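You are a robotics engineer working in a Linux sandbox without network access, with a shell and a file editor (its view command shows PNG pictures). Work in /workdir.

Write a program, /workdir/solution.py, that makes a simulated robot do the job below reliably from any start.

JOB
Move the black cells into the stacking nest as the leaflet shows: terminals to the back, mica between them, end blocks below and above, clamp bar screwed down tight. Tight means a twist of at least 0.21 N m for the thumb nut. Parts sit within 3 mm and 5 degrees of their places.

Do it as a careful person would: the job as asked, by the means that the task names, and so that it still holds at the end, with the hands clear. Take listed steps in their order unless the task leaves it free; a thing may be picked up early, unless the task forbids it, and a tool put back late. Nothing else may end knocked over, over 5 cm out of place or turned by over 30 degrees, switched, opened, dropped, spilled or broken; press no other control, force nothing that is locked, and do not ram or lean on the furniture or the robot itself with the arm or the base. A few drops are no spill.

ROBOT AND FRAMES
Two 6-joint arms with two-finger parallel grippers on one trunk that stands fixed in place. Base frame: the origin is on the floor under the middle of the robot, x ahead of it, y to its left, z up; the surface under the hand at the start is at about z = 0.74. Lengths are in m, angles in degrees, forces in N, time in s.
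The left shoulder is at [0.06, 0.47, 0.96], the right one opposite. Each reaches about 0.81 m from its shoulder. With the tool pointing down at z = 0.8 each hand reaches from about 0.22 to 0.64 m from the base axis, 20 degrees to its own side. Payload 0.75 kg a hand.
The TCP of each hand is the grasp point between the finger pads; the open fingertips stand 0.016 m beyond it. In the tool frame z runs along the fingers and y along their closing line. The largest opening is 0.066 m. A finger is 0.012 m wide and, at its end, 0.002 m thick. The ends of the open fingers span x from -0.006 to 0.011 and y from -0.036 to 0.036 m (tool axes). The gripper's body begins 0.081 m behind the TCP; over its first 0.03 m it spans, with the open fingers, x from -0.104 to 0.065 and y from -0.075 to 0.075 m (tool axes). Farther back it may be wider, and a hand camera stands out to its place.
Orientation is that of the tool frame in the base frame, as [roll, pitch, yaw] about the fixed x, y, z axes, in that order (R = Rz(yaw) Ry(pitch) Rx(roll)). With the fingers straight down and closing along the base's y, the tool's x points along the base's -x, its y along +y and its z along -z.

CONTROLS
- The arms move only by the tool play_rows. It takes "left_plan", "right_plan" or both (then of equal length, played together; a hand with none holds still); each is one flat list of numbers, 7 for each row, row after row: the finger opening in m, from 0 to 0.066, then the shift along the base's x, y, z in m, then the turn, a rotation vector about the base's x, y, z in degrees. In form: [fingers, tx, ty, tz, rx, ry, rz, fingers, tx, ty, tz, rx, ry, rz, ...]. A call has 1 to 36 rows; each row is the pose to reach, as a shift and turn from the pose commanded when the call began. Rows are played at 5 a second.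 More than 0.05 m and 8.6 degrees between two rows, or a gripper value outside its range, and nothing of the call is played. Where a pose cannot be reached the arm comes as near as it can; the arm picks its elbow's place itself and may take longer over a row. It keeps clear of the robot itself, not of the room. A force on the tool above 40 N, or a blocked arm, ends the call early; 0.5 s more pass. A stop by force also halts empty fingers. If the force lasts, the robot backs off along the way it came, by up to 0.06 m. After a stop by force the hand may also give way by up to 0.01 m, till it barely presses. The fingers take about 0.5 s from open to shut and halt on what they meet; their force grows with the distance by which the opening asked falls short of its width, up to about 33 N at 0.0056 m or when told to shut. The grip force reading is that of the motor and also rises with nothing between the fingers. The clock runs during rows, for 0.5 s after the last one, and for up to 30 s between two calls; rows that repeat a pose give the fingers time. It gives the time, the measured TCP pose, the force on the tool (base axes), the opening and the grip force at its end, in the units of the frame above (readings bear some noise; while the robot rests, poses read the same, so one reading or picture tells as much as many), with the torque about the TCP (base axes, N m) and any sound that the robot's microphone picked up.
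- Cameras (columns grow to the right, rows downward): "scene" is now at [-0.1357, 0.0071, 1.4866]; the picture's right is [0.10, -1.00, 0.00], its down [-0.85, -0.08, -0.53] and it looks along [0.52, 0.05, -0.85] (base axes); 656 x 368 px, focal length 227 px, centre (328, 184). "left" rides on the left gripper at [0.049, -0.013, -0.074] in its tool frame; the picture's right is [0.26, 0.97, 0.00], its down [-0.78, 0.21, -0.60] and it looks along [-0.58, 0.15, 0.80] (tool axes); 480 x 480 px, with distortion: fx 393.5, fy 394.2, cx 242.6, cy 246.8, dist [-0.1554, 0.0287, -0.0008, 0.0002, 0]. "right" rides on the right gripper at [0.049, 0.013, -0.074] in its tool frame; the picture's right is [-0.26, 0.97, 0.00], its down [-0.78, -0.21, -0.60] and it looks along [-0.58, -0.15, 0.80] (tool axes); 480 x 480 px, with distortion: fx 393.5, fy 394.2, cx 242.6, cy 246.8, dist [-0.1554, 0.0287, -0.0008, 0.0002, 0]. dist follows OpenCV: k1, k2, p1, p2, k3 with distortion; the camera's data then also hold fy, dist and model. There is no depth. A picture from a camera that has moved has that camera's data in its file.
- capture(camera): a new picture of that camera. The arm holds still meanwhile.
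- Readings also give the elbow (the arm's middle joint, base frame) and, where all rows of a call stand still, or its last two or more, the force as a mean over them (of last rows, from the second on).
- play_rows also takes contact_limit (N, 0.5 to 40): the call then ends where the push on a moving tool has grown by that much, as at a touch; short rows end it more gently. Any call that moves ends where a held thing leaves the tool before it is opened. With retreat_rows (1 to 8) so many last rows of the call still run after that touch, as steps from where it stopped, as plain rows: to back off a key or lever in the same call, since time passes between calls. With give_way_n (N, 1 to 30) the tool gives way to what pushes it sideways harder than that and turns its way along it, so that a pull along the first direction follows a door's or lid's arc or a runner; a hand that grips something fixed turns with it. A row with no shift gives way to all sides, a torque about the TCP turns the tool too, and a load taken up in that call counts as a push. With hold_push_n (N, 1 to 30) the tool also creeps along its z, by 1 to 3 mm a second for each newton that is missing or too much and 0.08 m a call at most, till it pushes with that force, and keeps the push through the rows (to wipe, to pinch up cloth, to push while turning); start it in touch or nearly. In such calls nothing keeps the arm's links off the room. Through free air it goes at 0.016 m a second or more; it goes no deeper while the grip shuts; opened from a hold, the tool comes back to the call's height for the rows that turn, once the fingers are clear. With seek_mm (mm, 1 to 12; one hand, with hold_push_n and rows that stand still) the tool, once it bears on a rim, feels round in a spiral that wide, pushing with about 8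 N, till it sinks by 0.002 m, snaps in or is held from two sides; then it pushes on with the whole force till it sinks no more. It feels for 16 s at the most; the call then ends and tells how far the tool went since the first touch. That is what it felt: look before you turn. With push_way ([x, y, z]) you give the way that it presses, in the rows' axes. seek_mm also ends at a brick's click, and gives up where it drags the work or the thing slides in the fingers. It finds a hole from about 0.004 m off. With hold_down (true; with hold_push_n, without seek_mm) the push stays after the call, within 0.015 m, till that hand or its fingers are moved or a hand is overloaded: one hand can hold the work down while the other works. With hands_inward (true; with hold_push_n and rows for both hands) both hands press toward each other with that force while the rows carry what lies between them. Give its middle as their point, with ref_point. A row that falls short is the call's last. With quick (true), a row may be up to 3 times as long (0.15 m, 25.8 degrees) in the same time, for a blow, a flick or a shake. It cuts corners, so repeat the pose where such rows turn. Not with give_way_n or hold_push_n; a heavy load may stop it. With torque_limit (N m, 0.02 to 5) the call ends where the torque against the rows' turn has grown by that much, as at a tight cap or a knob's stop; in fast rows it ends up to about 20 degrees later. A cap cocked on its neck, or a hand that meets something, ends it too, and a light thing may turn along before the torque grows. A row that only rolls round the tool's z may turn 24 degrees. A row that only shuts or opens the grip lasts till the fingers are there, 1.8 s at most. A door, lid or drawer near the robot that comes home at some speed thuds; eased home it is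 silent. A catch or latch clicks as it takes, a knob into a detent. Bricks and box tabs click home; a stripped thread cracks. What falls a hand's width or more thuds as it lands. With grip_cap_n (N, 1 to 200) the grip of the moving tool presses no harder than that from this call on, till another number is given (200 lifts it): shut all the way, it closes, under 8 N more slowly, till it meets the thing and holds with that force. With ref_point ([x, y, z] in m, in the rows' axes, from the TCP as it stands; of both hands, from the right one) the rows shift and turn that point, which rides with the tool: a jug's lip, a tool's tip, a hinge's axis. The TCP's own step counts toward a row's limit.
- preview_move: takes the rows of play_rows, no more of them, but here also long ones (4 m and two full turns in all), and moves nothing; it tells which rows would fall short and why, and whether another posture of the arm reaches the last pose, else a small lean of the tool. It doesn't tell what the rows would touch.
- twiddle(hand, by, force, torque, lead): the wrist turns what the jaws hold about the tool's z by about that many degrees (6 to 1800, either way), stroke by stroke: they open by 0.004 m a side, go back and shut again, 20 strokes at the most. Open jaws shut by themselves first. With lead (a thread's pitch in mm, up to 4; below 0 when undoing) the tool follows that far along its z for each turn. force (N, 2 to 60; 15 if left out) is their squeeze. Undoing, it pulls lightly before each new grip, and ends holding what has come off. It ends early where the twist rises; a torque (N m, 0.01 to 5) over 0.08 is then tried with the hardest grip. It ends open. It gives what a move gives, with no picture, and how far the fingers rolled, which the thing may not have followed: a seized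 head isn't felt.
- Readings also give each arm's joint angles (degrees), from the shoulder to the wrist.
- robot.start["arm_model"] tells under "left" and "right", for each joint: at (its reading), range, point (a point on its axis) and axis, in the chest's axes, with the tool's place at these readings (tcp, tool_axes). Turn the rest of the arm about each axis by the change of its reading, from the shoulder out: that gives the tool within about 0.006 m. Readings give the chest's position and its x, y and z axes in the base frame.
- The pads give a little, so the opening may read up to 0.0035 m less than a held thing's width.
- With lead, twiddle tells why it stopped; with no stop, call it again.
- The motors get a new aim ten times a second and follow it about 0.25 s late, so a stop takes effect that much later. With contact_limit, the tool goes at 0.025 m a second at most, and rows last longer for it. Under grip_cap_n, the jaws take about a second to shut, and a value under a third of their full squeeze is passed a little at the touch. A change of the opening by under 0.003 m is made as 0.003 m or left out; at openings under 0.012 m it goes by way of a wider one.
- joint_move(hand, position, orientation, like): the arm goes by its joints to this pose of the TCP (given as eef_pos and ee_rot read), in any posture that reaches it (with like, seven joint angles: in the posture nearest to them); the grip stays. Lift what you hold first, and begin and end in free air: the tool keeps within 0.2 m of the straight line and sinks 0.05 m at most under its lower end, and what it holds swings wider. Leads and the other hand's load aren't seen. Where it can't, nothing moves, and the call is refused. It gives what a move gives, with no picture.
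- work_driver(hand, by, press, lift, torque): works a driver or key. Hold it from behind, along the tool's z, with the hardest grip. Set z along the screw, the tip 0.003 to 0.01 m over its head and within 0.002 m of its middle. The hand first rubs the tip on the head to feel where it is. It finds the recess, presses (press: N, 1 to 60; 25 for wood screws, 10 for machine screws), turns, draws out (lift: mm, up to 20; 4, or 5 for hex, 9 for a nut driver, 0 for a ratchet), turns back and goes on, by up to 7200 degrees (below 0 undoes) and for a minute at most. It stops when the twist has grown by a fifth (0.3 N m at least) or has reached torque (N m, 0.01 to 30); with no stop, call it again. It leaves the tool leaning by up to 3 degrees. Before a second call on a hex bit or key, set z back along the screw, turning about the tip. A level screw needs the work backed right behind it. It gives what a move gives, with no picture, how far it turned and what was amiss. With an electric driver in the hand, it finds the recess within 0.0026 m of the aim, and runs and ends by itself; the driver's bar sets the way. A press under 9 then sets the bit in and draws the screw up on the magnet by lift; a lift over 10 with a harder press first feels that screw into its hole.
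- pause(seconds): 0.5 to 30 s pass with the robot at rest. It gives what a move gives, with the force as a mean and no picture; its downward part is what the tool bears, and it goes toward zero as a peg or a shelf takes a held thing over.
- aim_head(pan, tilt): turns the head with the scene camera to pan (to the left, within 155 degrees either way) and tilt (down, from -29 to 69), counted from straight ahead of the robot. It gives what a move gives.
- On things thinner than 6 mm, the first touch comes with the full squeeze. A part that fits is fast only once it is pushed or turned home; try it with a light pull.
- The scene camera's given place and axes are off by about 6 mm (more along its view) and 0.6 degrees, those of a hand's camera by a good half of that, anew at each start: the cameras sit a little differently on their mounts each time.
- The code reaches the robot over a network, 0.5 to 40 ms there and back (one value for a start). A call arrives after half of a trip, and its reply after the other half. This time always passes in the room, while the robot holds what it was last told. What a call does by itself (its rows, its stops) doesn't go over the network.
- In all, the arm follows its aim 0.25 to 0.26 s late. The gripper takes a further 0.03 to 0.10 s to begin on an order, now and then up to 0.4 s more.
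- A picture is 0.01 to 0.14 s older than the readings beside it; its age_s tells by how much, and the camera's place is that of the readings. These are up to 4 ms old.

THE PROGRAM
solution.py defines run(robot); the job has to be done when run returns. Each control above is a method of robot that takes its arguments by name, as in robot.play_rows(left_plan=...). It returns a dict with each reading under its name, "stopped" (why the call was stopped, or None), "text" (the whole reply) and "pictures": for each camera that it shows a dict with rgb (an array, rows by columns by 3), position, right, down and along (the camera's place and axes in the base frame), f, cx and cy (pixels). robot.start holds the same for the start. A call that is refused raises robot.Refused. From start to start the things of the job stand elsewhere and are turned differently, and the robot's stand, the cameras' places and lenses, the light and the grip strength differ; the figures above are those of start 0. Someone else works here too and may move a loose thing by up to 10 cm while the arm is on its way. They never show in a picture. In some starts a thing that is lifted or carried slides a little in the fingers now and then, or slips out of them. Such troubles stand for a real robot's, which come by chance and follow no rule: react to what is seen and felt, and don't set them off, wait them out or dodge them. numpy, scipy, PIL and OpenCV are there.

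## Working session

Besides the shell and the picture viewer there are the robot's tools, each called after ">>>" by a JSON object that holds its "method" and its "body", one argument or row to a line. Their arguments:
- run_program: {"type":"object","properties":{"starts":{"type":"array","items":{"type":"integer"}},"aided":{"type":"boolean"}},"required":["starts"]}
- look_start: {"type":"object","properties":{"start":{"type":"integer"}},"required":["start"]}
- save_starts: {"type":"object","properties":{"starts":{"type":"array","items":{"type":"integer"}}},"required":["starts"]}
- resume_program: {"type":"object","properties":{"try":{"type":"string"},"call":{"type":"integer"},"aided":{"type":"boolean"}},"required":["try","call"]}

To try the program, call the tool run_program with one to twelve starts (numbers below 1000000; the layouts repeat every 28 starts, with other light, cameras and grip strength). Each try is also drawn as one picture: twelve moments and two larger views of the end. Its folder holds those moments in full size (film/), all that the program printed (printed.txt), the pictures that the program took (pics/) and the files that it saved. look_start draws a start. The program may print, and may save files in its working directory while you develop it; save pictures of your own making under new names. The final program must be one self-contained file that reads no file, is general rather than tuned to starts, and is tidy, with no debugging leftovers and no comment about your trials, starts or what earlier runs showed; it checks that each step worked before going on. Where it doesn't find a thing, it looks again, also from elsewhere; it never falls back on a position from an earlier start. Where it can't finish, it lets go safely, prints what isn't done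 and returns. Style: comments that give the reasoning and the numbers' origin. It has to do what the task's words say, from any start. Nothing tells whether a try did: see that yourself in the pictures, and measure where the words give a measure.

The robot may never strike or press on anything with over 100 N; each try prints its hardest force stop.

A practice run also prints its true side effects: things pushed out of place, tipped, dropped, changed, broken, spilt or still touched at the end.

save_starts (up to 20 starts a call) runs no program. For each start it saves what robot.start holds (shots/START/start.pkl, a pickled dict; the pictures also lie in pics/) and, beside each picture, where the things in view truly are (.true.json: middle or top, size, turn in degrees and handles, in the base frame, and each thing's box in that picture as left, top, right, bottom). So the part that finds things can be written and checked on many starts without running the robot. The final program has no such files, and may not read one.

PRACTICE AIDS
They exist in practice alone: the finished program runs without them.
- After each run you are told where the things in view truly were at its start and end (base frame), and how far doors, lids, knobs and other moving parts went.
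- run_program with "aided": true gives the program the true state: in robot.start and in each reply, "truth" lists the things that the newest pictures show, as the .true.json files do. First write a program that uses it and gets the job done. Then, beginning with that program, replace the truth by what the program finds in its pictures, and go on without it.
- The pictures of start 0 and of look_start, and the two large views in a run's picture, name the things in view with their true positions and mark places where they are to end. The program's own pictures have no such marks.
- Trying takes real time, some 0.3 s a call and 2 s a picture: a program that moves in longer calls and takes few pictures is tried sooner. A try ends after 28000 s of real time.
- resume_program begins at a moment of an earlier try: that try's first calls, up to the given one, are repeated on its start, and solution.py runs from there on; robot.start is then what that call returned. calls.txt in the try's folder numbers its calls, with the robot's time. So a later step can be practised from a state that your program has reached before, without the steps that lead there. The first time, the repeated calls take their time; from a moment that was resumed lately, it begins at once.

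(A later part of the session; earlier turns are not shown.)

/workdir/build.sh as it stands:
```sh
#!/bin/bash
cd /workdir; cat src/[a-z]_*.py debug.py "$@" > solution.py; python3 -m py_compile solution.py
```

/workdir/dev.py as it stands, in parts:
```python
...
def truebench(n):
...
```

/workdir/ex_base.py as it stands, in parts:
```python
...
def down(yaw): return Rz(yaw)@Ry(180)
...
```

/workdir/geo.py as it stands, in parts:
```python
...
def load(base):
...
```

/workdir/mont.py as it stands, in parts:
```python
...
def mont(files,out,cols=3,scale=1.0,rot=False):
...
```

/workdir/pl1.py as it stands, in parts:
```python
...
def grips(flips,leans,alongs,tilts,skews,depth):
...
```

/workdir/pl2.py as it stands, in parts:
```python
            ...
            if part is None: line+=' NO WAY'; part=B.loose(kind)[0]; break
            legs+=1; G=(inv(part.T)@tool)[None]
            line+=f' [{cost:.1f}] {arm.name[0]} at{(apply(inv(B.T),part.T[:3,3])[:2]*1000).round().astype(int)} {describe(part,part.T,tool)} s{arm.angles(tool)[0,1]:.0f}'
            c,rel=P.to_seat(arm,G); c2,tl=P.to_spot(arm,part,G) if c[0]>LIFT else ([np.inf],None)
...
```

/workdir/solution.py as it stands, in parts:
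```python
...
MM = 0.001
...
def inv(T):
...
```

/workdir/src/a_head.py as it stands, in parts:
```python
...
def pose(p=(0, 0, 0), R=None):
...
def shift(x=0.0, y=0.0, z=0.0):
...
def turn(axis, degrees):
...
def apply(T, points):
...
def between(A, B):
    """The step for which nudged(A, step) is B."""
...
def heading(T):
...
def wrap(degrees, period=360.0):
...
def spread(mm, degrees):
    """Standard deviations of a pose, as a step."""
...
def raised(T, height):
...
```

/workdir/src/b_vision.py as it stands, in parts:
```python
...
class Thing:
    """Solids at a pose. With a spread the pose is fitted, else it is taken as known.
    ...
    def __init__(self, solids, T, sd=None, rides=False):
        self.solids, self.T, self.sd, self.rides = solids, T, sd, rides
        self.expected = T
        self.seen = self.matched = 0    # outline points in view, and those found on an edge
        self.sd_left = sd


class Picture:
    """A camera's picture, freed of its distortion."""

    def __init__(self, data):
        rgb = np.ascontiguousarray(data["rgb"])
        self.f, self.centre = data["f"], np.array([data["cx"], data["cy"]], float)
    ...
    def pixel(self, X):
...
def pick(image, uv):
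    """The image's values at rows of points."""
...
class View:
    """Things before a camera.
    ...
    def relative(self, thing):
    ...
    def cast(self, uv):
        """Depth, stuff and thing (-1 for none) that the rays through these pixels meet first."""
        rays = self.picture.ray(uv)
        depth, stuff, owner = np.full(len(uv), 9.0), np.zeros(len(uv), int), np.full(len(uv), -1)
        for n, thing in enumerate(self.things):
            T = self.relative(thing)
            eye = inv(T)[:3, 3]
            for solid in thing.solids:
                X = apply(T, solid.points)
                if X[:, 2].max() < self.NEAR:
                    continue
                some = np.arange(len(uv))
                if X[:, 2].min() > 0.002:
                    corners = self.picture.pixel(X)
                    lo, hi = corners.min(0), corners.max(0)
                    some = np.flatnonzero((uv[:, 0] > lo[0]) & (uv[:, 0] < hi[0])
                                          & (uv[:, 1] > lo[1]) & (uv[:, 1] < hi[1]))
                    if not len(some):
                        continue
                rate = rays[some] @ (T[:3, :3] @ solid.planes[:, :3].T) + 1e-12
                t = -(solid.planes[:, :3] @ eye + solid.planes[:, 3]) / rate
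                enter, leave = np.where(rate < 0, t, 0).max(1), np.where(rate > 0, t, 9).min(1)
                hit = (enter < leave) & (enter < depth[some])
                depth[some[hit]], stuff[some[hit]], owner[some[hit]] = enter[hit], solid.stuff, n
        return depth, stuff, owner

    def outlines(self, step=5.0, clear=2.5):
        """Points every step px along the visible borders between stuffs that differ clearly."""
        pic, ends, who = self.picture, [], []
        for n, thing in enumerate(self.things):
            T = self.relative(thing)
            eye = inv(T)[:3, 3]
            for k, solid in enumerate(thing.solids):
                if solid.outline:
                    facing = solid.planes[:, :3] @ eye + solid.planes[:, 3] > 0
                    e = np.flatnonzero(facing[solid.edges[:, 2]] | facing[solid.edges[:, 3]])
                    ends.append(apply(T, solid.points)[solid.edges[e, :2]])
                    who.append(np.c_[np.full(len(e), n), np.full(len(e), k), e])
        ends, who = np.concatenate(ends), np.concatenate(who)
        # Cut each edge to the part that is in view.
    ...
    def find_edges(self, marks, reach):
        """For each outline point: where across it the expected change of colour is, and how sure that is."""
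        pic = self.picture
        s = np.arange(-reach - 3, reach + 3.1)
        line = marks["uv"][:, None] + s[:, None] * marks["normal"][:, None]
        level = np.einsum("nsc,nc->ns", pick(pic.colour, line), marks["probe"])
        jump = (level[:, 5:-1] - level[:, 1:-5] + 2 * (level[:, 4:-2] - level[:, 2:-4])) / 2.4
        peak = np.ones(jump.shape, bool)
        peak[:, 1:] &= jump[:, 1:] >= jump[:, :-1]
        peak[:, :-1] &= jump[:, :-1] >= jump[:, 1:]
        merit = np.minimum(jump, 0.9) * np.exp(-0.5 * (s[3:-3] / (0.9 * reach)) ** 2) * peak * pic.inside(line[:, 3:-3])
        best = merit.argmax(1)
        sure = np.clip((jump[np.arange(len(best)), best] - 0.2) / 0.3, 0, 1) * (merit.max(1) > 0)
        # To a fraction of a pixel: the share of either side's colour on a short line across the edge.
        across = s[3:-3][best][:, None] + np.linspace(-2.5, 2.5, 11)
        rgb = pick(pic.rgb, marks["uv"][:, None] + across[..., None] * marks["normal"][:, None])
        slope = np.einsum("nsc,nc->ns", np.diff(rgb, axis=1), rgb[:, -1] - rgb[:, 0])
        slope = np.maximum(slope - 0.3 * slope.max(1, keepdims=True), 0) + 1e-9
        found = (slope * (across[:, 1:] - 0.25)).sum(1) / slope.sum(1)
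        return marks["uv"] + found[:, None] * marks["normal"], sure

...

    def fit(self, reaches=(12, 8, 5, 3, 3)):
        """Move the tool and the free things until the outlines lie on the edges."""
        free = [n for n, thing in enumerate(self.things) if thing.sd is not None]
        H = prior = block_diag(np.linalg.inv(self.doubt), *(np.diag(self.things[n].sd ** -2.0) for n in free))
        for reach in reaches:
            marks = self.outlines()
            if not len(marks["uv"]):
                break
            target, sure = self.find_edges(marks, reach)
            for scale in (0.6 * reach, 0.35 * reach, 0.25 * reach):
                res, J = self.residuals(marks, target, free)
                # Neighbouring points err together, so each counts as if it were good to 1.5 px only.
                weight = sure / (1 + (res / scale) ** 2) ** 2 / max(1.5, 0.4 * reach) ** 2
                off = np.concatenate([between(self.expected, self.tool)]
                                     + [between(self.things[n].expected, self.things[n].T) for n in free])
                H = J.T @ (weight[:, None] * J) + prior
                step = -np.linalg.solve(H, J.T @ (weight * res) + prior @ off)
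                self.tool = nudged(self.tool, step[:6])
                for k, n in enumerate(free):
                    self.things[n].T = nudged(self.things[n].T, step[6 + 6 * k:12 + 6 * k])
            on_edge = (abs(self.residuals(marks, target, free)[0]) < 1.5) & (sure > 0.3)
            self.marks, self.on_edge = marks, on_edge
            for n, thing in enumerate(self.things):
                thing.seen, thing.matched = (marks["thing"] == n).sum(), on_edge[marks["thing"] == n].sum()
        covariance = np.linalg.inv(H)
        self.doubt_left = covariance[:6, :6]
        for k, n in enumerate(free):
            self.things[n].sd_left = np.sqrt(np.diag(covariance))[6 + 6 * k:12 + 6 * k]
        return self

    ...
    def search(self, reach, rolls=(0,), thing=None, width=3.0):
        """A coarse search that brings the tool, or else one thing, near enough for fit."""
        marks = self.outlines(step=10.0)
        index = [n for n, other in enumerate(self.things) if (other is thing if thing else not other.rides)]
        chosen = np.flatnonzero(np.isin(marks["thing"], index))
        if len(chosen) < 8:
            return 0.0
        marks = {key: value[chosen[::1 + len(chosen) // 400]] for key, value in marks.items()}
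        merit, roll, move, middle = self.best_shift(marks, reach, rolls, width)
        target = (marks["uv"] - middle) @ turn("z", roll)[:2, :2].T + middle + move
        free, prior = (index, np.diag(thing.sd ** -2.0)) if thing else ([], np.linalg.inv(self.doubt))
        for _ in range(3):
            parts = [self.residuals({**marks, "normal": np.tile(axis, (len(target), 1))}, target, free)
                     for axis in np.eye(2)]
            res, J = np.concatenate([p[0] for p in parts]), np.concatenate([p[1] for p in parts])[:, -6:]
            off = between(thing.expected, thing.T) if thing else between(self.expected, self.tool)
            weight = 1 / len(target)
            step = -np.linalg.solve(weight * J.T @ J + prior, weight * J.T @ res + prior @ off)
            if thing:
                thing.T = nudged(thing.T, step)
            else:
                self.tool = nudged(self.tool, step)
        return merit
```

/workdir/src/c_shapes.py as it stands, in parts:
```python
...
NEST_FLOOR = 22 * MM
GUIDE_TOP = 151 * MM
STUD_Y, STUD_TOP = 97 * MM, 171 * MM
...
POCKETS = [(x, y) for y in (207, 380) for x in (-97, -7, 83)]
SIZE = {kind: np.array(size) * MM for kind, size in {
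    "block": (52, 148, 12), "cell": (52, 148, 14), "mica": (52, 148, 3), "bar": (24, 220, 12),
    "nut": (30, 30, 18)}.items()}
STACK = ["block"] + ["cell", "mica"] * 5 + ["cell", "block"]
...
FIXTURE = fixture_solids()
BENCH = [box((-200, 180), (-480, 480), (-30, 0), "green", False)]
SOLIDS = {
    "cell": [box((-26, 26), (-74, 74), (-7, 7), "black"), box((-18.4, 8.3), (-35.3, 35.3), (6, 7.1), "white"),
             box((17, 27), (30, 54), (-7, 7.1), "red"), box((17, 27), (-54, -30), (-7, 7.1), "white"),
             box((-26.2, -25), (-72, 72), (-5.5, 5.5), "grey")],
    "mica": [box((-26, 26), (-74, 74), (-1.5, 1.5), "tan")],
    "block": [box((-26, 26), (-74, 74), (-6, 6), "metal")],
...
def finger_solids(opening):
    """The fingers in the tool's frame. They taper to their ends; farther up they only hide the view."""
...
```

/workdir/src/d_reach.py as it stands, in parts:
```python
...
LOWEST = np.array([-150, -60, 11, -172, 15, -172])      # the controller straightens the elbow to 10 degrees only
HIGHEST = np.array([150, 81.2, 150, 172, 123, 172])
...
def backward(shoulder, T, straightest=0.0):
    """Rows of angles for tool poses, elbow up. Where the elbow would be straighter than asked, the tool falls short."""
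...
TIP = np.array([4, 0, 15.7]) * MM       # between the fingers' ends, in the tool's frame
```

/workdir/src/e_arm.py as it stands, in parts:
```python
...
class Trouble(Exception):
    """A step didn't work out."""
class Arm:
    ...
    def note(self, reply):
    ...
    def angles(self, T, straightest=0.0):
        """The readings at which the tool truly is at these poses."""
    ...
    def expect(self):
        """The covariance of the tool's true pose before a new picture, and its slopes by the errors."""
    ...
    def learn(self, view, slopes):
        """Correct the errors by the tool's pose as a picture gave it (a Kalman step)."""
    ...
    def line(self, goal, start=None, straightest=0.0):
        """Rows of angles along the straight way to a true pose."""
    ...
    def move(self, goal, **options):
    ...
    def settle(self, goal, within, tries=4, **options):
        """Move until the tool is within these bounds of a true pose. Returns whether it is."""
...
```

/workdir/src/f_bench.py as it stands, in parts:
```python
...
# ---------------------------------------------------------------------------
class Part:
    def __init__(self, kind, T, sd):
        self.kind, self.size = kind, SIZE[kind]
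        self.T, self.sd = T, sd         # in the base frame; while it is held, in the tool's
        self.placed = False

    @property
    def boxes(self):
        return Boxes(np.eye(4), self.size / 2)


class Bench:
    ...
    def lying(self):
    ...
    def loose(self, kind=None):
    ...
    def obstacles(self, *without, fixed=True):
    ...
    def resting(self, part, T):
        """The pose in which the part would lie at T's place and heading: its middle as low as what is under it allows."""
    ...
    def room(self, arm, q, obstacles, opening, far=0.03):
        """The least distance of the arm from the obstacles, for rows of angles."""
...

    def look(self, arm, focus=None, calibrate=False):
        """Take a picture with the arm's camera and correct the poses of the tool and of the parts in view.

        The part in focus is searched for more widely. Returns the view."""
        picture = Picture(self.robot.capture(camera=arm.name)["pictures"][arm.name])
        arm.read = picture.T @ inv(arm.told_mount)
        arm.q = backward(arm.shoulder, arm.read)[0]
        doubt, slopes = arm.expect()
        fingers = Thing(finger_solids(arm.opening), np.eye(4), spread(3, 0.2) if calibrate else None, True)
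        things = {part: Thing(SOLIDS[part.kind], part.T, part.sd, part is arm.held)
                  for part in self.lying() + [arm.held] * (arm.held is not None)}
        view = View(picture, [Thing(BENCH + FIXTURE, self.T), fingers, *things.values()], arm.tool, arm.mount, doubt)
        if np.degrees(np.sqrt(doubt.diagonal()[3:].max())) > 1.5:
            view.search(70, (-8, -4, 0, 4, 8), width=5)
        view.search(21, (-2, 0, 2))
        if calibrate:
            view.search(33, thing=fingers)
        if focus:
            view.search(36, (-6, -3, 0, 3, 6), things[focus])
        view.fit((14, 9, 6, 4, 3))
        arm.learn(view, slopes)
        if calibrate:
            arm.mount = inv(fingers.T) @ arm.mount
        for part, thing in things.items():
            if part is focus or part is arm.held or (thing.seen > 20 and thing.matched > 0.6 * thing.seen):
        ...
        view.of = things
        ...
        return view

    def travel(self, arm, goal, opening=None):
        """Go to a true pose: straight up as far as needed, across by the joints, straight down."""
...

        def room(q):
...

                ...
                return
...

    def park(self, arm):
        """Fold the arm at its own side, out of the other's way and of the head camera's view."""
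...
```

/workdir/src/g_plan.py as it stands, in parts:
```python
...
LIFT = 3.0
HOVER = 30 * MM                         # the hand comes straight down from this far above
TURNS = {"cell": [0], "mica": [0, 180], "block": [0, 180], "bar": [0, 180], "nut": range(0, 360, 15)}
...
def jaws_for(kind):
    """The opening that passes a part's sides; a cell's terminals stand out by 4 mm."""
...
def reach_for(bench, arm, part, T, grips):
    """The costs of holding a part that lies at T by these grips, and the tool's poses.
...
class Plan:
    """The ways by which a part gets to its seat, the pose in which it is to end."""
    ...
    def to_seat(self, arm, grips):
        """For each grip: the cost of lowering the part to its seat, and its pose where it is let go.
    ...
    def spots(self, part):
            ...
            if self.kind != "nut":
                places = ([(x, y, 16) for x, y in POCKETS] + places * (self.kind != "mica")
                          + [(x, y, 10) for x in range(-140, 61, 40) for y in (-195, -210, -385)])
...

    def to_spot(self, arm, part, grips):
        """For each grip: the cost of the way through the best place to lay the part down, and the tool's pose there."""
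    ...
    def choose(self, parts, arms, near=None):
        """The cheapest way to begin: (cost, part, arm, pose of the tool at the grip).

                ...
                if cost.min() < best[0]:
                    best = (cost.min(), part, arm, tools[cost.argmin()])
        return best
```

```bash
cd /workdir && python3 - <<'E'
s=open('src/b_vision.py').read()
s=s.replace('''    def outlines(self, step=5.0, clear=2.5):
        """Points every step px along the visible borders between stuffs that differ clearly."""
        pic, ends, who = self.picture, [], []
        for n, thing in enumerate(self.things):
            T = self.relative(thing)
''','''    def outlines(self, step=5.0, only=None):
        """Points every step px along the visible borders between stuffs that differ clearly."""
        pic, ends, who = self.picture, [], []
        clear = 2.5 if pic.f > 300 else 1.5             # the head camera shows things only a few pixels wide
        for n, thing in enumerate(self.things):
            if only not in (None, thing):
                continue
            T = self.relative(thing)
''')
s=s.replace('''    def fit(self, reaches=(12, 8, 5, 3, 3)):
        """Move the tool and the free things until the outlines lie on the edges."""
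        free = [n for n, thing in enumerate(self.things) if thing.sd is not None]
        H = prior = block_diag(np.linalg.inv(self.doubt), *(np.diag(self.things[n].sd ** -2.0) for n in free))
        for reach in reaches:
            marks = self.outlines()
''','''    def fit(self, reaches, only=None):
        """Move the tool and the free things, or only one thing, until the outlines lie on the edges."""
        free = [n for n, thing in enumerate(self.things) if thing.sd is not None and only in (None, thing)]
        H = prior = block_diag(np.linalg.inv(self.doubt), *(np.diag(self.things[n].sd ** -2.0) for n in free))
        first = 6 if only else 0
        for reach in reaches:
            marks = self.outlines(only=only)
''')
s=s.replace('''                step = -np.linalg.solve(H, J.T @ (weight * res) + prior @ off)
''','''                step = np.zeros(len(H))
                step[first:] = -np.linalg.solve(H[first:, first:], (J.T @ (weight * res) + prior @ off)[first:])
''')
s=s.replace('''            self.marks, self.on_edge = marks, on_edge
            for n, thing in enumerate(self.things):
                thing.seen, thing.matched = (marks["thing"] == n).sum(), on_edge[marks["thing"] == n].sum()
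''','''            for n, thing in enumerate(self.things):
                if only in (None, thing):
                    thing.seen, thing.matched = (marks["thing"] == n).sum(), on_edge[marks["thing"] == n].sum()
''')
s=s.replace('''        marks = self.outlines(step=10.0)
''','''        marks = self.outlines(10.0 if thing is None else 5.0, thing)
''')
s=s.replace('''        self.sd_left = sd

''','''        self.sd_left = sd

    @property
    def share(self):
        """The share of its outline that was found; a few points alone count for little."""
        return self.matched / (self.seen + 5)

''',1)
open('src/b_vision.py','w').write(s)

s=open('src/f_bench.py').read()
a=s.index('    def look(self'); b=s.index('    def travel')
s=s[:a]+'''    def ways_to_lie(self, part, T):
        """The poses in which the part may rest about there: near an edge it may have tipped or not."""
        ways = []
        for x, y in ((0, 0), (7, 0), (-7, 0), (0, 7), (0, -7)):
            way = self.resting(part, shift(x * MM, y * MM) @ T)
            way[:2, 3] = T[:2, 3]
            if all(abs(between(way, other) / spread(3, 3)).max() > 1 for other in ways):
                ways.append(way)
        return ways + [way @ turn("z", 180) for way in ways if part.kind == "cell"]

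    def match(self, view, n, part, guesses, reach):
        """Fit the view's thing n to the picture from each guess of a pose and spread, and keep the best."""
        tried = []
        for T, sd in guesses:
            view.things[n] = thing = Thing(SOLIDS[part.kind], T, sd, view.things[n].rides)
            view.search(reach, (-6, -3, 0, 3, 6), thing)
            view.fit((14, 9, 6, 4, 3), thing)
            tried.append(thing)
            if thing.share > 0.85 and len(guesses) < 3 and part.kind != "cell":
                break
        # Of two that fit about as well, the earlier guess is the likelier.
        view.things[n] = max(tried, key=lambda thing: thing.share - 0.02 * tried.index(thing))

    def look(self, arm, focus=None, unsure=False, calibrate=False):
        """Take a picture with the arm's camera and correct the poses of the tool and of the parts in view.

        The part in focus is searched for more widely; unsure: it may also lie in another way than was thought."""
        picture = Picture(self.robot.capture(camera=arm.name)["pictures"][arm.name])
        arm.read = picture.T @ inv(arm.told_mount)
        arm.q = backward(arm.shoulder, arm.read)[0]
        doubt, slopes = arm.expect()
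        parts = self.lying() + [arm.held] * (arm.held is not None)
        fingers = Thing(finger_solids(arm.opening), np.eye(4), spread(3, 0.2) if calibrate else None, True)
        view = View(picture, [Thing(SOLIDS[part.kind], part.T, part.sd, part is arm.held) for part in parts]
                    + [fingers, Thing(BENCH + FIXTURE, self.T)], arm.tool, arm.mount, doubt)
        if np.degrees(np.sqrt(doubt.diagonal()[3:].max())) > 1.5:
            view.search(70, (-8, -4, 0, 4, 8), width=5)
        view.search(21, (-2, 0, 2))
        if calibrate:
            view.search(33, thing=fingers)
        if focus:
            guesses = [(focus.T, focus.sd)]
            if unsure and focus is not arm.held:
                guesses = [(T, ROUGHLY) for T in self.ways_to_lie(focus, focus.T)]
            self.match(view, parts.index(focus), focus, guesses + [(focus.T, spread(8, 10))], 45 if unsure else 24)
        view.fit((14, 9, 6, 4, 3))
        if calibrate:                   # the fingers are where the tool is: what differs is the camera's place
            arm.mount, view.tool = inv(fingers.T) @ arm.mount, view.tool @ fingers.T
        arm.learn(view, slopes)
        for part, thing in zip(parts, view.things):
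            part.seen, part.share = thing.seen, thing.share
            if thing.share > (0.45 if part is focus else 0.6):
                part.T, part.sd = thing.T, np.maximum(thing.sd_left, spread(1, 0.7))
        debug_view(self, arm, view, focus and view.things[parts.index(focus)])  # DEV
        return view

'''+s[b:]
s=s.replace('''        self.placed = False
''','''        self.placed = False
        self.seen, self.share = 0, 0.0  # how it showed in the last picture, see Thing
''')
s=s.replace('''class Part:''','''ROUGHLY = spread([6, 6, 1.5], [2, 2, 5])                # how well a part's pose is known from afar


class Part:''')
s+='''
    def vantage(self, arm, point, distance=0.34):
        """The most upright pose from which the hand's camera sees a point, clear of the fingers; None if out of reach."""
        away = np.degrees(np.arctan2(*(point - arm.shoulder)[1::-1]))
        sight = arm.mount[:3, 3] + distance * np.array([-0.38, 0, 0.92])
        for lean in range(-10, 51, 5):
            R = (turn("z", away) @ turn("y", 180 - lean))[:3, :3]
            T = pose(point - R @ sight, R)
            q = arm.angles(T)
            if ((q > LOWEST + 20) & (q < HIGHEST - 10)).all() and self.room(arm, q, self.obstacles(), 0.066)[0] > 25 * MM:
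                return T
        return None

    def use(self, arm):
        """Make way for this arm. The first time, its camera measures its own place from the fingers."""
        for other in self.arms:
            if other is not arm:
                self.park(other)
        if arm.mount is arm.told_mount:
            self.travel(arm, self.vantage(arm, apply(self.T, (-0.07, 0.17 * arm.side, 0))), 0.066)
            self.look(arm, calibrate=True)
'''
open('src/f_bench.py','w').write(s)

s=open('src/g_plan.py').read()
s=s.replace('''places = ([(x, y, 16) for x, y in POCKETS] + places * (self.kind != "mica")''','''places = ([(x, y, 16) for x, y in POCKETS] + places''')
s=s.replace("(cost, part, arm, pose of the tool at the grip)","(cost, part, arm, grip)")
s=s.replace("best = (cost.min(), part, arm, tools[cost.argmin()])","best = (cost.min(), part, arm, grips[cost.argmin()])")
open('src/g_plan.py','w').write(s)
s=open('pl2.py').read()
s=s.replace("legs+=1; G=","legs+=1; tool=reach_for(B,arm,part,part.T,tool[None])[1][0]; G=")
open('pl2.py','w').write(s)
E
cat > src/h_handle.py <<'E'


# ---------------------------------------------------------------------------
# Handling: taking a part, setting it into its seat, laying it down.
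# ---------------------------------------------------------------------------
def off(arm, goal):
    """How far the tool is from a pose, in mm and degrees."""
    return abs(between(arm.tool, goal) / spread(1, 1))


def check(stopped, doing):
    if stopped:
        raise Trouble(f"stopped while {doing}: {stopped}")


def come_over(bench, arm, goal, opening=None):
    """Bring the tool to a pose in free air, to about a millimetre sideways."""
    if (off(arm, goal) > (15, 15, 25, 10, 10, 10)).any():
        bench.travel(arm, goal, opening)
    else:
        arm.settle(goal, spread([0.7, 0.7, 3.5], [0.8, 0.8, 0.5]), 3, opening=opening)
        check(arm.reply["stopped"], "taking aim")


def take(bench, plan, parts):
    """Take the handiest of these parts and lift it. Returns the arm."""
    _, part, arm, grip = plan.choose(parts, bench.arms)
    if part is None:
        raise Trouble(f"no {plan.kind} is within reach")
    bench.use(arm)
    opening, height = jaws_for(part.kind), HOVER
    tool = reach_for(bench, arm, part, part.T, grip[None])[1][0]
    for n in range(7):
        come_over(bench, arm, raised(tool, height), opening)
        bench.look(arm, part, unsure=n == 0)
        moved = [other for other in bench.loose() if other is part and part.share < 0.45 or other.seen > 60 and other.share < 0.15]
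        if moved:
            raise Trouble(f"a {moved[0].kind} isn't where it was")
        cost, (tool,) = reach_for(bench, arm, part, part.T, grip[None])
        if n == 0 or not np.isfinite(cost[0]):
            _, _, _, grip = plan.choose([part], [arm], near=arm.tool)
            if grip is None:
                raise Trouble(f"the {part.kind} can't be taken as it lies")
            tool = reach_for(bench, arm, part, part.T, grip[None])[1][0]
        say('take', part.kind, arm.name, describe(part.T, tool), 'off', off(arm, tool))  # DEV
        if n and (off(arm, tool) < (2.5, 2.5, 40, 2, 2, 2)).all():
            break
        height = 20 * MM
    # Where the finger ends have to go down to what the part lies on, they are to touch it.
    touch = tool[2, 3] - (part.T @ grip)[2, 3] > 0.5 * MM
    goal = raised(tool, -1.5 * MM * touch)
    for _ in range(3):
        check(arm.move(goal, pace=0.5, free=not touch), f"reaching for the {part.kind}")
        if (off(arm, tool) < (2.5, 2.5, 1.2 if touch else 2.0, 2, 2, 2)).all():
            break
    say('at grip', u(between(tool, arm.tool)), 'touch', touch, force(arm))  # DEV
    if off(arm, tool)[2] > 5:
        raise Trouble(f"the fingers didn't get down beside the {part.kind}")
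    # Mica is pressed edge to edge, so no harder than its few grams need.
    arm.fingers(0.0, 4, grip_cap_n=14 if part.kind == "mica" else 200)
    say('opening', arm.opening, arm.reply[arm.name + '_grip_force'])  # DEV
    if not -4 * MM < arm.opening - part.size[0] < 13 * MM:
        raise Trouble(f"the fingers didn't get the {part.kind}")
    arm.held, part.T, part.sd = part, inv(arm.tool) @ part.T, spread(3, 4)
    check(arm.move(raised(arm.tool, 35 * MM), pace=0.5, free=False), f"lifting the {part.kind}")
    look_at_held(bench, arm)
    return arm


def look_at_held(bench, arm):
    """Measure the part in the hand. It may have slid, most easily by turning about the closing line."""
    part = arm.held
    part.sd = np.maximum(part.sd, spread(2, [1, 3, 1]))
    bench.look(arm, part)
    say('held', describe(np.eye(4), inv(part.T)), 'at', rel(bench, arm.tool @ part.T), arm.opening)  # DEV
    if arm.opening < part.size[0] - 5 * MM:
        raise Trouble(f"the {part.kind} has slipped out")


def let_go(bench, arm, T, sd, clear):
    """Open the fingers, see that the part lies about at T, and rise to the height clear."""
    part = arm.held
    arm.fingers(min(0.066, arm.opening + 10 * MM), 3, grip_cap_n=200)
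    arm.held, part.T, part.sd = None, T, sd
    check(arm.move(raised(arm.tool, 12 * MM), pace=0.5, free=False), "leaving a part")
    bench.look(arm, part)
    say('rests', rel(bench, part.T), round(part.share, 2))  # DEV
    check(arm.move(raised(arm.tool, max(clear - arm.tool[2, 3], 15 * MM)), pace=0.7), "leaving a part")


def lay_down(bench, plan, arm):
    """Lay the held part where it is best taken anew."""
    part = arm.held
    cost, (tool,) = plan.to_spot(arm, part, inv(part.T)[None])
    if not np.isfinite(cost[0]):
        raise Trouble(f"no place to lay the {part.kind} down")
    T = tool @ part.T
    say('lay', part.kind, rel(bench, T), cost)  # DEV
    for n in range(4):
        come_over(bench, arm, raised(T @ inv(part.T), 12 * MM if n else HOVER))
        look_at_held(bench, arm)
        if (off(arm, T @ inv(part.T)) < (2, 2, 40, 2, 2, 1.5)).all():
            break
    for _ in range(2):
        check(arm.move(T @ inv(part.T), pace=0.4, free=False), f"laying the {part.kind} down")
        if off(arm, T @ inv(part.T))[2] < 2.5:
            break
    say('laid', rel(bench, arm.tool @ part.T), force(arm))  # DEV
    let_go(bench, arm, bench.resting(part, arm.tool @ part.T), ROUGHLY, 0)


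def set_in(bench, plan, arm):
    """Lower the held part to its seat and let go. Returns False, still holding it, where that grip won't do."""
    part, slab = arm.held, plan.kind in STACK
    rim = bench.T[2, 3] + (GUIDE_TOP if slab else STUD_TOP)
    # The guides' flare takes up 3 mm; the holes of bar and nuts have less than 1 mm to spare.
    within = (1.2, 1.2, 0.7) if slab else (0.6, 0.6, 0.35 if plan.kind == "bar" else 180)
    grip = None
    for n in range(12):
        if grip is None or (abs(between(grip, inv(part.T)) / spread(2.5, 2)) > 1).any():
            grip = inv(part.T)
            cost, (release,) = plan.to_seat(arm, grip[None])
            say('to seat', cost, rel(bench, release))  # DEV
            if not np.isfinite(cost[0]) or cost[0] > LIFT + 1.5 and cost[0] > plan.to_spot(arm, part, grip[None])[0][0] + 1:
                return False
            entry = raised(release, rim - release[2, 3] + abs(release[2, :3]) @ part.size / 2)
        come_over(bench, arm, raised(entry, (6 if n else 14) * MM) @ inv(part.T))
        look_at_held(bench, arm)
        error = abs(between(arm.tool @ part.T, entry) / spread(1, 1))
        if n == 0 or (error[[0, 1, 5]] > np.multiply(within, 1 + 0.15 * n)).any() or error[3:5].max() > 2:
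            continue
        # First just past the rim: a part that catches there only turns in the fingers.
        inside = raised(entry, -min(14 * MM if slab else 6 * MM, entry[2, 3] - release[2, 3]))
        stopped = lower(arm, inside)
        look_at_held(bench, arm)
        error = abs(between(arm.tool @ part.T, inside) / spread(1, 1))
        if not stopped and (error < (3, 3, 4.5, 3.5, 4, 180 if plan.kind == "nut" else 2)).all():
            if not lower(arm, release) and (arm.tool @ part.T)[2, 3] < release[2, 3] + 5 * MM:
                break
        say('caught', error)  # DEV
        check(arm.move(raised(arm.tool, entry[2, 3] + 8 * MM - (arm.tool @ part.T)[2, 3]), pace=0.5, free=False), "backing out")
    else:
        raise Trouble(f"the {part.kind} doesn't go into its seat")
    say('release', rel(bench, arm.tool @ part.T), force(arm), 'room', bench.room(arm, arm.q, bench.obstacles(), arm.opening) * 1000, arm.q)  # DEV
    yaw = min(TURNS[plan.kind], key=lambda yaw: abs(wrap(heading(plan.seat) + yaw - heading(release))))
    let_go(bench, arm, plan.seat @ turn("z", yaw), spread([1, 1, 3], [2, 2, 1]), bench.T[2, 3] + 0.2)
    return True


def lower(arm, T):
    """Lower the held part to a pose, slowly, in steps after each of which the way is corrected. Returns why it stopped."""
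    goal = T @ inv(arm.held.T)
    for _ in range(5):
        left = arm.tool[2, 3] - goal[2, 3]
        if left < 2.5 * MM:
            break
        stopped = arm.move(raised(goal, left - 45 * MM if left > 60 * MM else 0), pace=0.4, free=False)
        say('  lower', u(between(goal, arm.tool)), force(arm))  # DEV
        if stopped or arm.reply[arm.name + "_contact_force"][2] > 12:
            return stopped
    return None
E
cat > debug.py <<'E'


# ---- development aids (not part of the final program) ----
import pickle, time, os
np.set_printoptions(linewidth=200, suppress=True, precision=1)
LOG, SHOTS = [], []
KIND = {'black cell': 'cell', 'mica strip': 'mica', 'end block': 'block', 'clamp bar': 'bar', 'thumb nut': 'nut'}
def truthpose(t):
    T = pose(t['centre']) @ turn('z', t['yaw'] + 90)
    if t['name'] == 'black cell': T = T @ shift(x=-0.002)
    if t['name'] == 'mica strip': T[2, 3] += 0.0005
    return T
def overlay(v, sc=1.0, gamma=0.7):
    im = (255 * (np.clip(v.picture.rgb[:, :, ::-1], 0, 255) / 255) ** gamma).astype(np.uint8)
    im = cv2.resize(im, None, fx=sc, fy=sc, interpolation=cv2.INTER_CUBIC)
    m = v.outlines(step=5.0)
    if len(m['uv']):
        tg, sure = v.find_edges(m, 3); ok = (np.linalg.norm(tg - m['uv'], axis=1) < 1.5) & (sure > 0.3)
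        for p, o in zip((m['uv'] + .5) * sc - .5, ok): cv2.circle(im, (int(p[0] * 16), int(p[1] * 16)), 14, (255, 0, 0) if o else (255, 0, 255), -1, cv2.LINE_AA, 4)
    return np.ascontiguousarray(im[::-1, ::-1]) if v.picture.size[0] == v.picture.size[1] else im
def u(step): return step / spread(1, 1)
def rel(B, T): return u(between(np.eye(4), inv(B.T) @ T))[:3].tolist().__class__(np.r_[(inv(B.T) @ T)[:3, 3] * 1000, Rotation.from_matrix((inv(B.T) @ T)[:3, :3]).as_euler('xyz', degrees=True)].round(1).tolist())
def describe(T, tool):
    G = inv(T) @ tool; a = Rotation.from_matrix(G[:3, :3] @ np.array([[0, 1, 0], [1, 0, 0], [0, 0, -1.]])).as_euler('xyz', degrees=True); tip = apply(G, TIP) * 1000
    return f'lean{-a[0]:.1f} tilt{a[1]:.1f} yaw{a[2]:.1f} x{tip[0]:.1f} al{tip[1]:.1f} d{tip[2]:.1f}'
def force(arm): return f"F{arm.reply[arm.name + '_contact_force']} T{arm.reply[arm.name + '_torque']} {arm.reply['stopped'] or ''}"
def say(*a): print('   ', *a, flush=True)
def debug_view(bench, arm, view, f):
    n = len(SHOTS); SHOTS.append(dict(arm=arm and arm.name, tool=view.tool, expected=view.expected, mount=view.mount, doubt=view.doubt, calls=getattr(bench.robot, 'calls', 0),
                                      things=[(t.T, t.expected, t.sd, t.rides, t.seen, t.matched) for t in view.things]))
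    fx = view.things[-1]
    print(f"  look{n} c{getattr(bench.robot, 'calls', 0)} {arm.name if arm else 'scene'} fix {fx.matched}/{fx.seen} d={u(between(view.expected, view.tool))}", *([f"| {f.matched}/{f.seen} d={u(between(f.expected, f.T))}"] if f else []))
    if os.getcwd() == '/workdir': return
    im = overlay(view); cv2.putText(im, str(n), (5, 25), 0, 0.8, (0, 0, 255), 2)
    cv2.imwrite(f'v{n:03d}.jpg', im, [cv2.IMWRITE_JPEG_QUALITY, 85])
def dump():
    pickle.dump((LOG, SHOTS), open('log.pkl', 'wb'))
class Counting:
    def __init__(s, robot): s.robot, s.calls, s.start, s.Refused = robot, 0, robot.start, robot.Refused
    def __getattr__(s, name):
        if name.startswith('__'): raise AttributeError(name)
        def call(**kw):
            s.calls += 1; r = getattr(s.robot, name)(**kw); s.last = r
            if 'sound' in r or 'heard' in r: print('  SOUND', r.get('sound'), r.get('heard'))
            return r
        return call
def checkpoint(B, tag):
    strip = lambda o: {k: v for k, v in vars(o).items() if k not in ('robot', 'reply', 'held')}
    c = B.robot.calls
    pickle.dump(dict(T=B.T, calls=c, arms=[strip(a) for a in B.arms], held=[B.parts.index(a.held) if a.held else None for a in B.arms], parts=[vars(p) for p in B.parts]), open(f'ck{c}.pkl', 'wb'))
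    print(f'CHECKPOINT {tag} call {c} t={B.robot.last.get("t") if c else 0} cpu={time.process_time():.0f}', flush=True)
def restore(robot, path):
    d = pickle.load(open(path, 'rb')); B = Bench.__new__(Bench); B.robot = robot; B.T = d['T']; robot.calls = d['calls']; robot.last = robot.start
    B.parts, B.arms = [], []
    for v in d['parts']: p = Part.__new__(Part); vars(p).update(v); B.parts.append(p)
    for v, h in zip(d['arms'], d['held']):
        a = Arm.__new__(Arm); vars(a).update(v); a.robot = robot; a.held = None if h is None else B.parts[h]; B.arms.append(a)
        if a.name + '_eef_pos' in robot.start: a.note(robot.start)
    return B
def setup(robot):
    B = Bench(robot); TT = robot.start['truth']; TT = TT['things'] if isinstance(TT, dict) else TT
    c = np.array([t['centre'] for t in TT if t['name'] == 'black cell']).mean(0)
    B.T = shift(round(c[0] + 0.007, 2), round(c[1] - 0.2935, 2), 0.74)
    B.parts = [Part(KIND[t['name']], truthpose(t), ROUGHLY) for t in TT]
    for p, t in zip(B.parts, TT):
        if t['tilt'] > 1: p.T = B.resting(p, p.T)
    return B
E
sed -i '/^def describe/,$d' dev.py; sed -i 's/describe(part,part.T,tool)/describe(part.T,tool)/' pl2.py
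cat > ex7.py <<'E'
def bring(B, kind, seat, parts=None, only_lay=False):
    for _ in range(4):
        plan = Plan(B, kind, seat)
        arm = take(B, plan, parts or B.loose(kind)); part = arm.held
        if not only_lay and set_in(B, plan, arm):
            part.placed = True; return part
        lay_down(B, plan, arm)
        if only_lay: return
        parts = [part]
def run(robot):
  robot = Counting(robot)
  try:
    B = setup(robot); L, R = B.arms
    B.park(R); B.park(L)
    robot.aim_head(pan=0, tilt=50); robot.capture(camera='scene')
    for nut in B.loose('nut'):
        if apply(inv(B.T), nut.T[:3, 3])[0] > 0:
            checkpoint(B, 'fetch nut'); bring(B, 'nut', B.T @ shift(0, STUD_Y, 0.1745), [nut], True)
    checkpoint(B, 'far block')
    far = max(B.loose('block'), key=lambda p: p.T[0, 3])
    bring(B, 'block', B.T @ shift(z=0.139), [far], True)
    z = NEST_FLOOR
    for kind in STACK[:3]:
        checkpoint(B, kind); bring(B, kind, B.T @ shift(z=z + SIZE[kind][2] / 2)); z += SIZE[kind][2]
    checkpoint(B, 'end')
  finally: dump()
E
./build.sh ex7.py
```

```text
(no output)
```

>>> {"method": "run_program", "body": {
  "starts": [15],
  "aided": true
}}

```text
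start 15: the program crashed; ended at 20 s after 10 calls; force stops 0; side effects: none; picture: runs/010_start15/film.png
truly, at the start (base frame, m): end block middle [0.323, -0.166, 0.756], turned -92.0 degrees; black cell middle [0.385, 0.257, 0.763], turned -90.0 degrees; mica strip middle [0.328, -0.339, 0.751], turned -90.0 degrees; black cell middle [0.471, 0.257, 0.763], turned 90.0 degrees; mica strip middle [0.426, -0.163, 0.751], turned -86.0 degrees; black cell middle [0.565, 0.257, 0.763], turned -90.0 degrees; mica strip middle [0.425, -0.335, 0.751], turned -90.0 degrees; black cell middle [0.385, 0.43, 0.763], turned -90.0 degrees; mica strip middle [0.51, -0.16, 0.751], turned -90.0 degrees; black cell middle [0.475, 0.43, 0.763], turned -90.0 degrees; mica strip middle [0.532, -0.366, 0.75], turned -90.0 degrees; black cell middle [0.561, 0.43, 0.763], turned 90.0 degrees; end block middle [0.666, -0.151, 0.746], turned -79.0 degrees; clamp bar middle [0.372, 0.042, 0.746], turned -84.0 degrees; thumb nut middle [0.59, 0.022, 0.749], turned -107.0 degrees; thumb nut middle [0.302, -0.009, 0.749], turned 176.0 degrees
truly, at the end (base frame, m): end block middle [0.323, -0.166, 0.756], turned -92.0 degrees; black cell middle [0.385, 0.257, 0.763], turned -90.0 degrees; mica strip middle [0.328, -0.339, 0.751], turned -90.0 degrees; black cell middle [0.471, 0.257, 0.763], turned 90.0 degrees; mica strip middle [0.426, -0.163, 0.751], turned -86.0 degrees; black cell middle [0.565, 0.257, 0.763], turned -90.0 degrees; mica strip middle [0.425, -0.335, 0.751], turned -90.0 degrees; black cell middle [0.385, 0.43, 0.763], turned -90.0 degrees; mica strip middle [0.51, -0.16, 0.751], turned -90.0 degrees; black cell middle [0.475, 0.43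, 0.763], turned -90.0 degrees; mica strip middle [0.532, -0.366, 0.75], turned -90.0 degrees; end block middle [0.666, -0.151, 0.746], turned -79.0 degrees; clamp bar middle [0.372, 0.042, 0.746], turned -84.0 degrees; thumb nut middle [0.59, 0.022, 0.749], turned -107.0 degrees; thumb nut middle [0.302, -0.009, 0.749], turned 176.0 degrees; stack leaflet middle [0.736, 0.158, 0.873], turned -92.0 degrees
CHECKPOINT fetch nut call 6 t=None cpu=0
  look0 c8 left fix 275/324 d=[-0.2 -3.5 -1.  -0.3 -1.4  2.6]
  look1 c10 left fix 83/104 d=[-1.3  1.   0.  -0.   0.1  0.3] | 29/62 d=[ 0.2 -0.1  0.2  0.1  0.4 -0.3]
Traceback (most recent call last):
  File "solution.py", line 1305, in run
    checkpoint(B, 'fetch nut'); bring(B, 'nut', B.T @ shift(0, STUD_Y, 0.1745), [nut], True)
                                ~~~~~^^^^^^^^^^^^^^^^^^^^^^^^^^^^^^^^^^^^^^^^^^^^^^^^^^^^^^^
  File "solution.py", line 1291, in bring
    arm = take(B, plan, parts or B.loose(kind)); part = arm.held
  File "solution.py", line 1097, in take
    raise Trouble(f"a {moved[0].kind} isn't where it was")
<run_path>.Trouble: a nut isn't where it was
```

```bash
cd /workdir && ls runs/010_start15 runs/010_start15/pics; grep -l leaflet shots/*/pics/*.true.json | wc -l; python3 - <<'E'
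import json,glob,numpy as np
for s in range(28):
    T=json.load(open(f'/workdir/shots/{s}/pics/000_scene.true.json'))['things']
    c=np.array([t['centre'] for t in T if t['name']=='black cell']).mean(0); n=np.array((round(c[0]+0.007,2),round(c[1]-0.2935,2),0.74))
    o={}
    for f in glob.glob(f'/workdir/shots/{s}/pics/*.true.json'):
        for t in json.load(open(f))['things']:
            if t['name'] not in('black cell','mica strip','end block','clamp bar','thumb nut'): o[t['name']]=t
    print(s,[(k,((np.array(t['centre'])-n)*1000).round().tolist(),t['size'],t['yaw'],t['tilt']) for k,t in o.items()])
E
python3 mont.py tmp/a.png 2 1.5 0 runs/010_start15/v00[01].jpg
```

```text
runs/010_start15:
calls.txt
ck6.pkl
film
film.png
log.pkl
pics
printed.txt
solution.py
v000.jpg
v001.jpg

runs/010_start15/pics:
000_left.json
000_left.png
000_right.json
000_right.png
000_scene.json
000_scene.png
008_scene.json
008_scene.png
010_left.json
010_left.png
013_left.json
013_left.png
0
0 []
1 []
2 []
3 []
4 []
5 []
6 []
7 []
8 []
9 []
10 []
11 []
12 []
13 []
14 []
15 []
16 []
17 []
18 []
19 []
20 []
21 []
22 []
23 []
24 []
25 []
26 []
27 []
```

View /workdir/tmp/a.png

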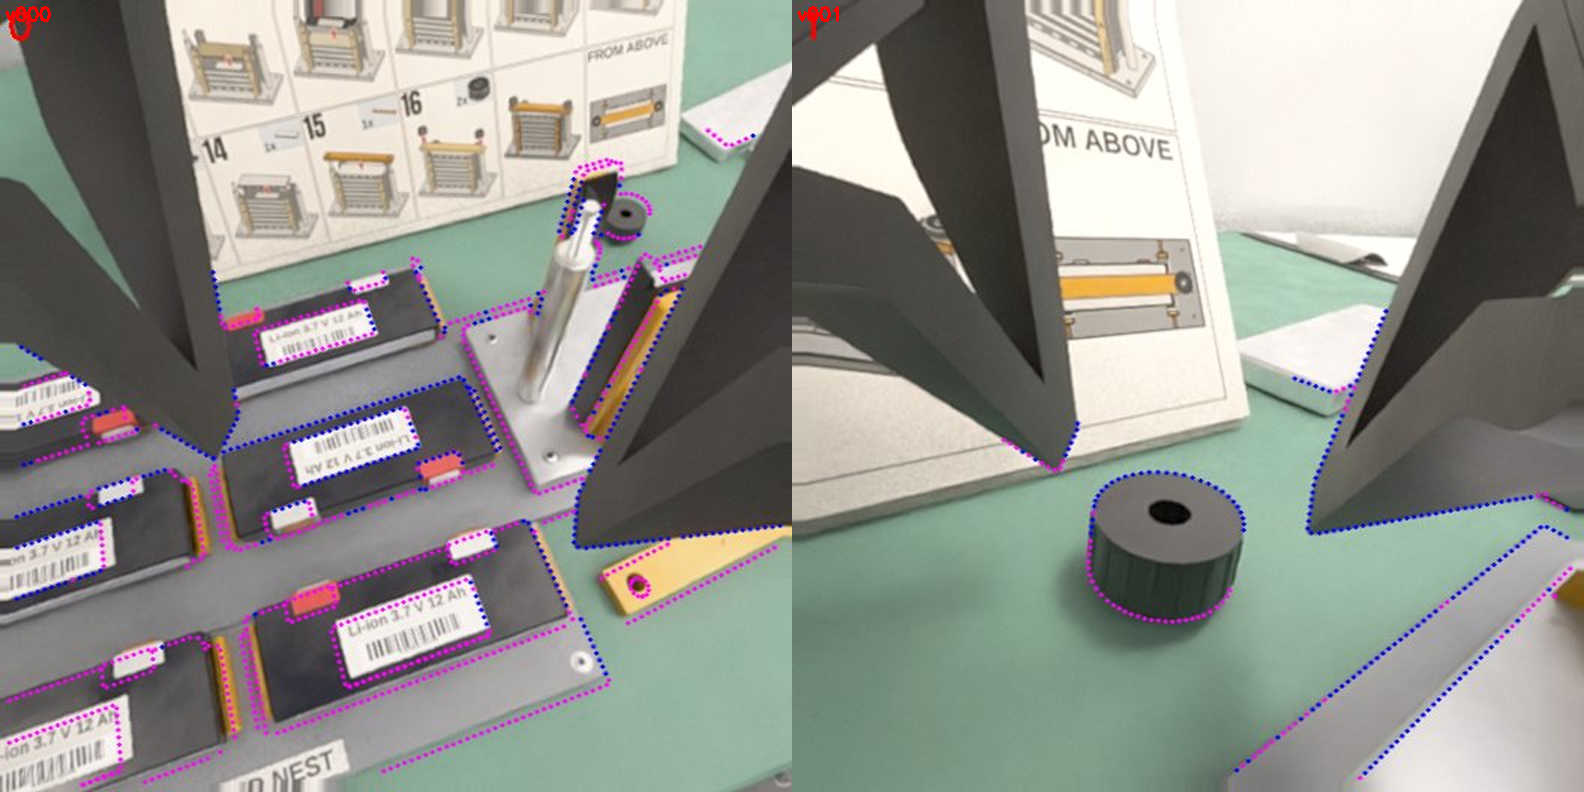

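```bash
cd /workdir && python3 - <<'E'
s=open('src/b_vision.py').read()
s=s.replace("best] - 0.2) / 0.3, 0, 1)","best] - 0.08) / 0.35, 0, 1)").replace("& (sure > 0.3)","& (sure > 0.15)")
open('src/b_vision.py','w').write(s)
s=open('src/f_bench.py').read()
s=s.replace('''            arm.mount, view.tool = inv(fingers.T) @ arm.mount, view.tool @ fingers.T
''','''            view.mount, view.tool, fingers.T = inv(fingers.T) @ arm.mount, view.tool @ fingers.T, np.eye(4)
            arm.mount = view.mount
''')
s=s.replace('''        picture = Picture(self.robot.capture(camera=arm.name)''','''        debug_before(self, arm, focus, unsure, calibrate)  # DEV
        picture = Picture(self.robot.capture(camera=arm.name)''')
open('src/f_bench.py','w').write(s)
s=open('debug.py').read()
s=s.replace("(sure > 0.3)","(sure > 0.15)")
s=s.replace('''def checkpoint(B, tag):
    strip = lambda o: {k: v for k, v in vars(o).items() if k not in ('robot', 'reply', 'held')}
    c = B.robot.calls
    pickle.dump(dict(T=B.T, calls=c, arms=[strip(a) for a in B.arms], held=[B.parts.index(a.held) if a.held else None for a in B.arms], parts=[vars(p) for p in B.parts]), open(f'ck{c}.pkl', 'wb'))
''','''def state(B):
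    strip = lambda o: {k: v for k, v in vars(o).items() if k not in ('robot', 'reply', 'held')}
    return pickle.dumps(dict(T=B.T, calls=B.robot.calls, arms=[strip(a) for a in B.arms], held=[B.parts.index(a.held) if a.held else None for a in B.arms], parts=[vars(p) for p in B.parts]))
BEFORE = []
def debug_before(B, arm, focus, unsure, calibrate): BEFORE.append((len(SHOTS), state(B), B.arms.index(arm), focus and B.parts.index(focus), unsure, calibrate))
def checkpoint(B, tag):
    c = B.robot.calls
    open(f'ck{c}.pkl', 'wb').write(state(B)); dump()
''').replace("pickle.dump((LOG, SHOTS), open","pickle.dump((LOG, SHOTS, BEFORE), open").replace("d = pickle.load(open(path, 'rb')); B =","d = pickle.loads(open(path, 'rb').read() if isinstance(path, str) else path); B =")
s=s.replace('t={B.robot.last.get("t") if c else 0} ','t={B.arms[0].reply.get("t")},{B.arms[1].reply.get("t")} ')
open('debug.py','w').write(s)
E
cat >> dev.py <<'E'
def loadpic(f):
    d=json.load(open(f[:-4]+'.json')); d['rgb']=cv2.imread(f)[:,:,::-1]; return d
class Replay:
    calls=0; start={}
    def __init__(s,f): s.f=f
    def capture(s,camera): return {'pictures':{camera:loadpic(s.f)}}
def relook(run,n):
    run=glob.glob(f'/workdir/runs/{run:03d}_*')[0]; before=pickle.load(open(run+'/log.pkl','rb'))[2]
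    k=[b[0] for b in before].index(n); _,st,a,f,unsure,cal=before[k]
    pics=[p for p in sorted(glob.glob(run+'/pics/*.png'),key=lambda p:int(os.path.basename(p).split('_')[0])) if 'scene' not in p and '/000_' not in p]
    B=restore(Replay(pics[k]),st); return B,B.look(B.arms[a],None if f is None else B.parts[f],unsure,cal)
E
cat runs/010_start15/pics/010_left.json; cat > lf.py <<'E'
from dev import *
ims=[]
for n in range(28):
    B=truebench(n); pic=Picture(B.robot.start['pictures']['scene'])
    xs=np.arange(420,-280,-2.5)*MM; ys=np.arange(520,-560,-2.5)*MM
    P=np.stack(np.broadcast_arrays(xs[:,None],ys[None],0.0),-1); uv=pic.pixel(apply(inv(pic.T)@B.T,P))
    im=np.ascontiguousarray(pick(pic.rgb,uv).clip(0,255).astype(np.uint8)[:,:,::-1])
    for x in(200,150,-200,-250): cv2.line(im,(0,int((420-x)/2.5)),(999,int((420-x)/2.5)),(0,0,255),1)
    for y in(0,300,-100): cv2.line(im,(int((520-y)/2.5),0),(int((520-y)/2.5),110),(255,0,0),1)
    cv2.putText(im,str(n),(5,25),0,.8,(0,255,255),2); ims.append(im)
mont(ims[:16],'tmp/a.png',4); mont(ims[16:],'tmp/b.png',4)
E
python3 lf.py
```

```text
{"position": [0.3497, 0.2643, 1.0724], "right": [0.3548, 0.9337, 0.0491], "down": [0.8247, -0.3372, 0.454], "along": [0.4405, -0.1206, -0.8896], "f": 393.5, "cx": 242.6, "cy": 246.8, "fy": 394.2, "dist": [-0.1554, 0.0287, -0.0008, 0.0002, 0], "model": "radial", "age_s": 0.024}
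```

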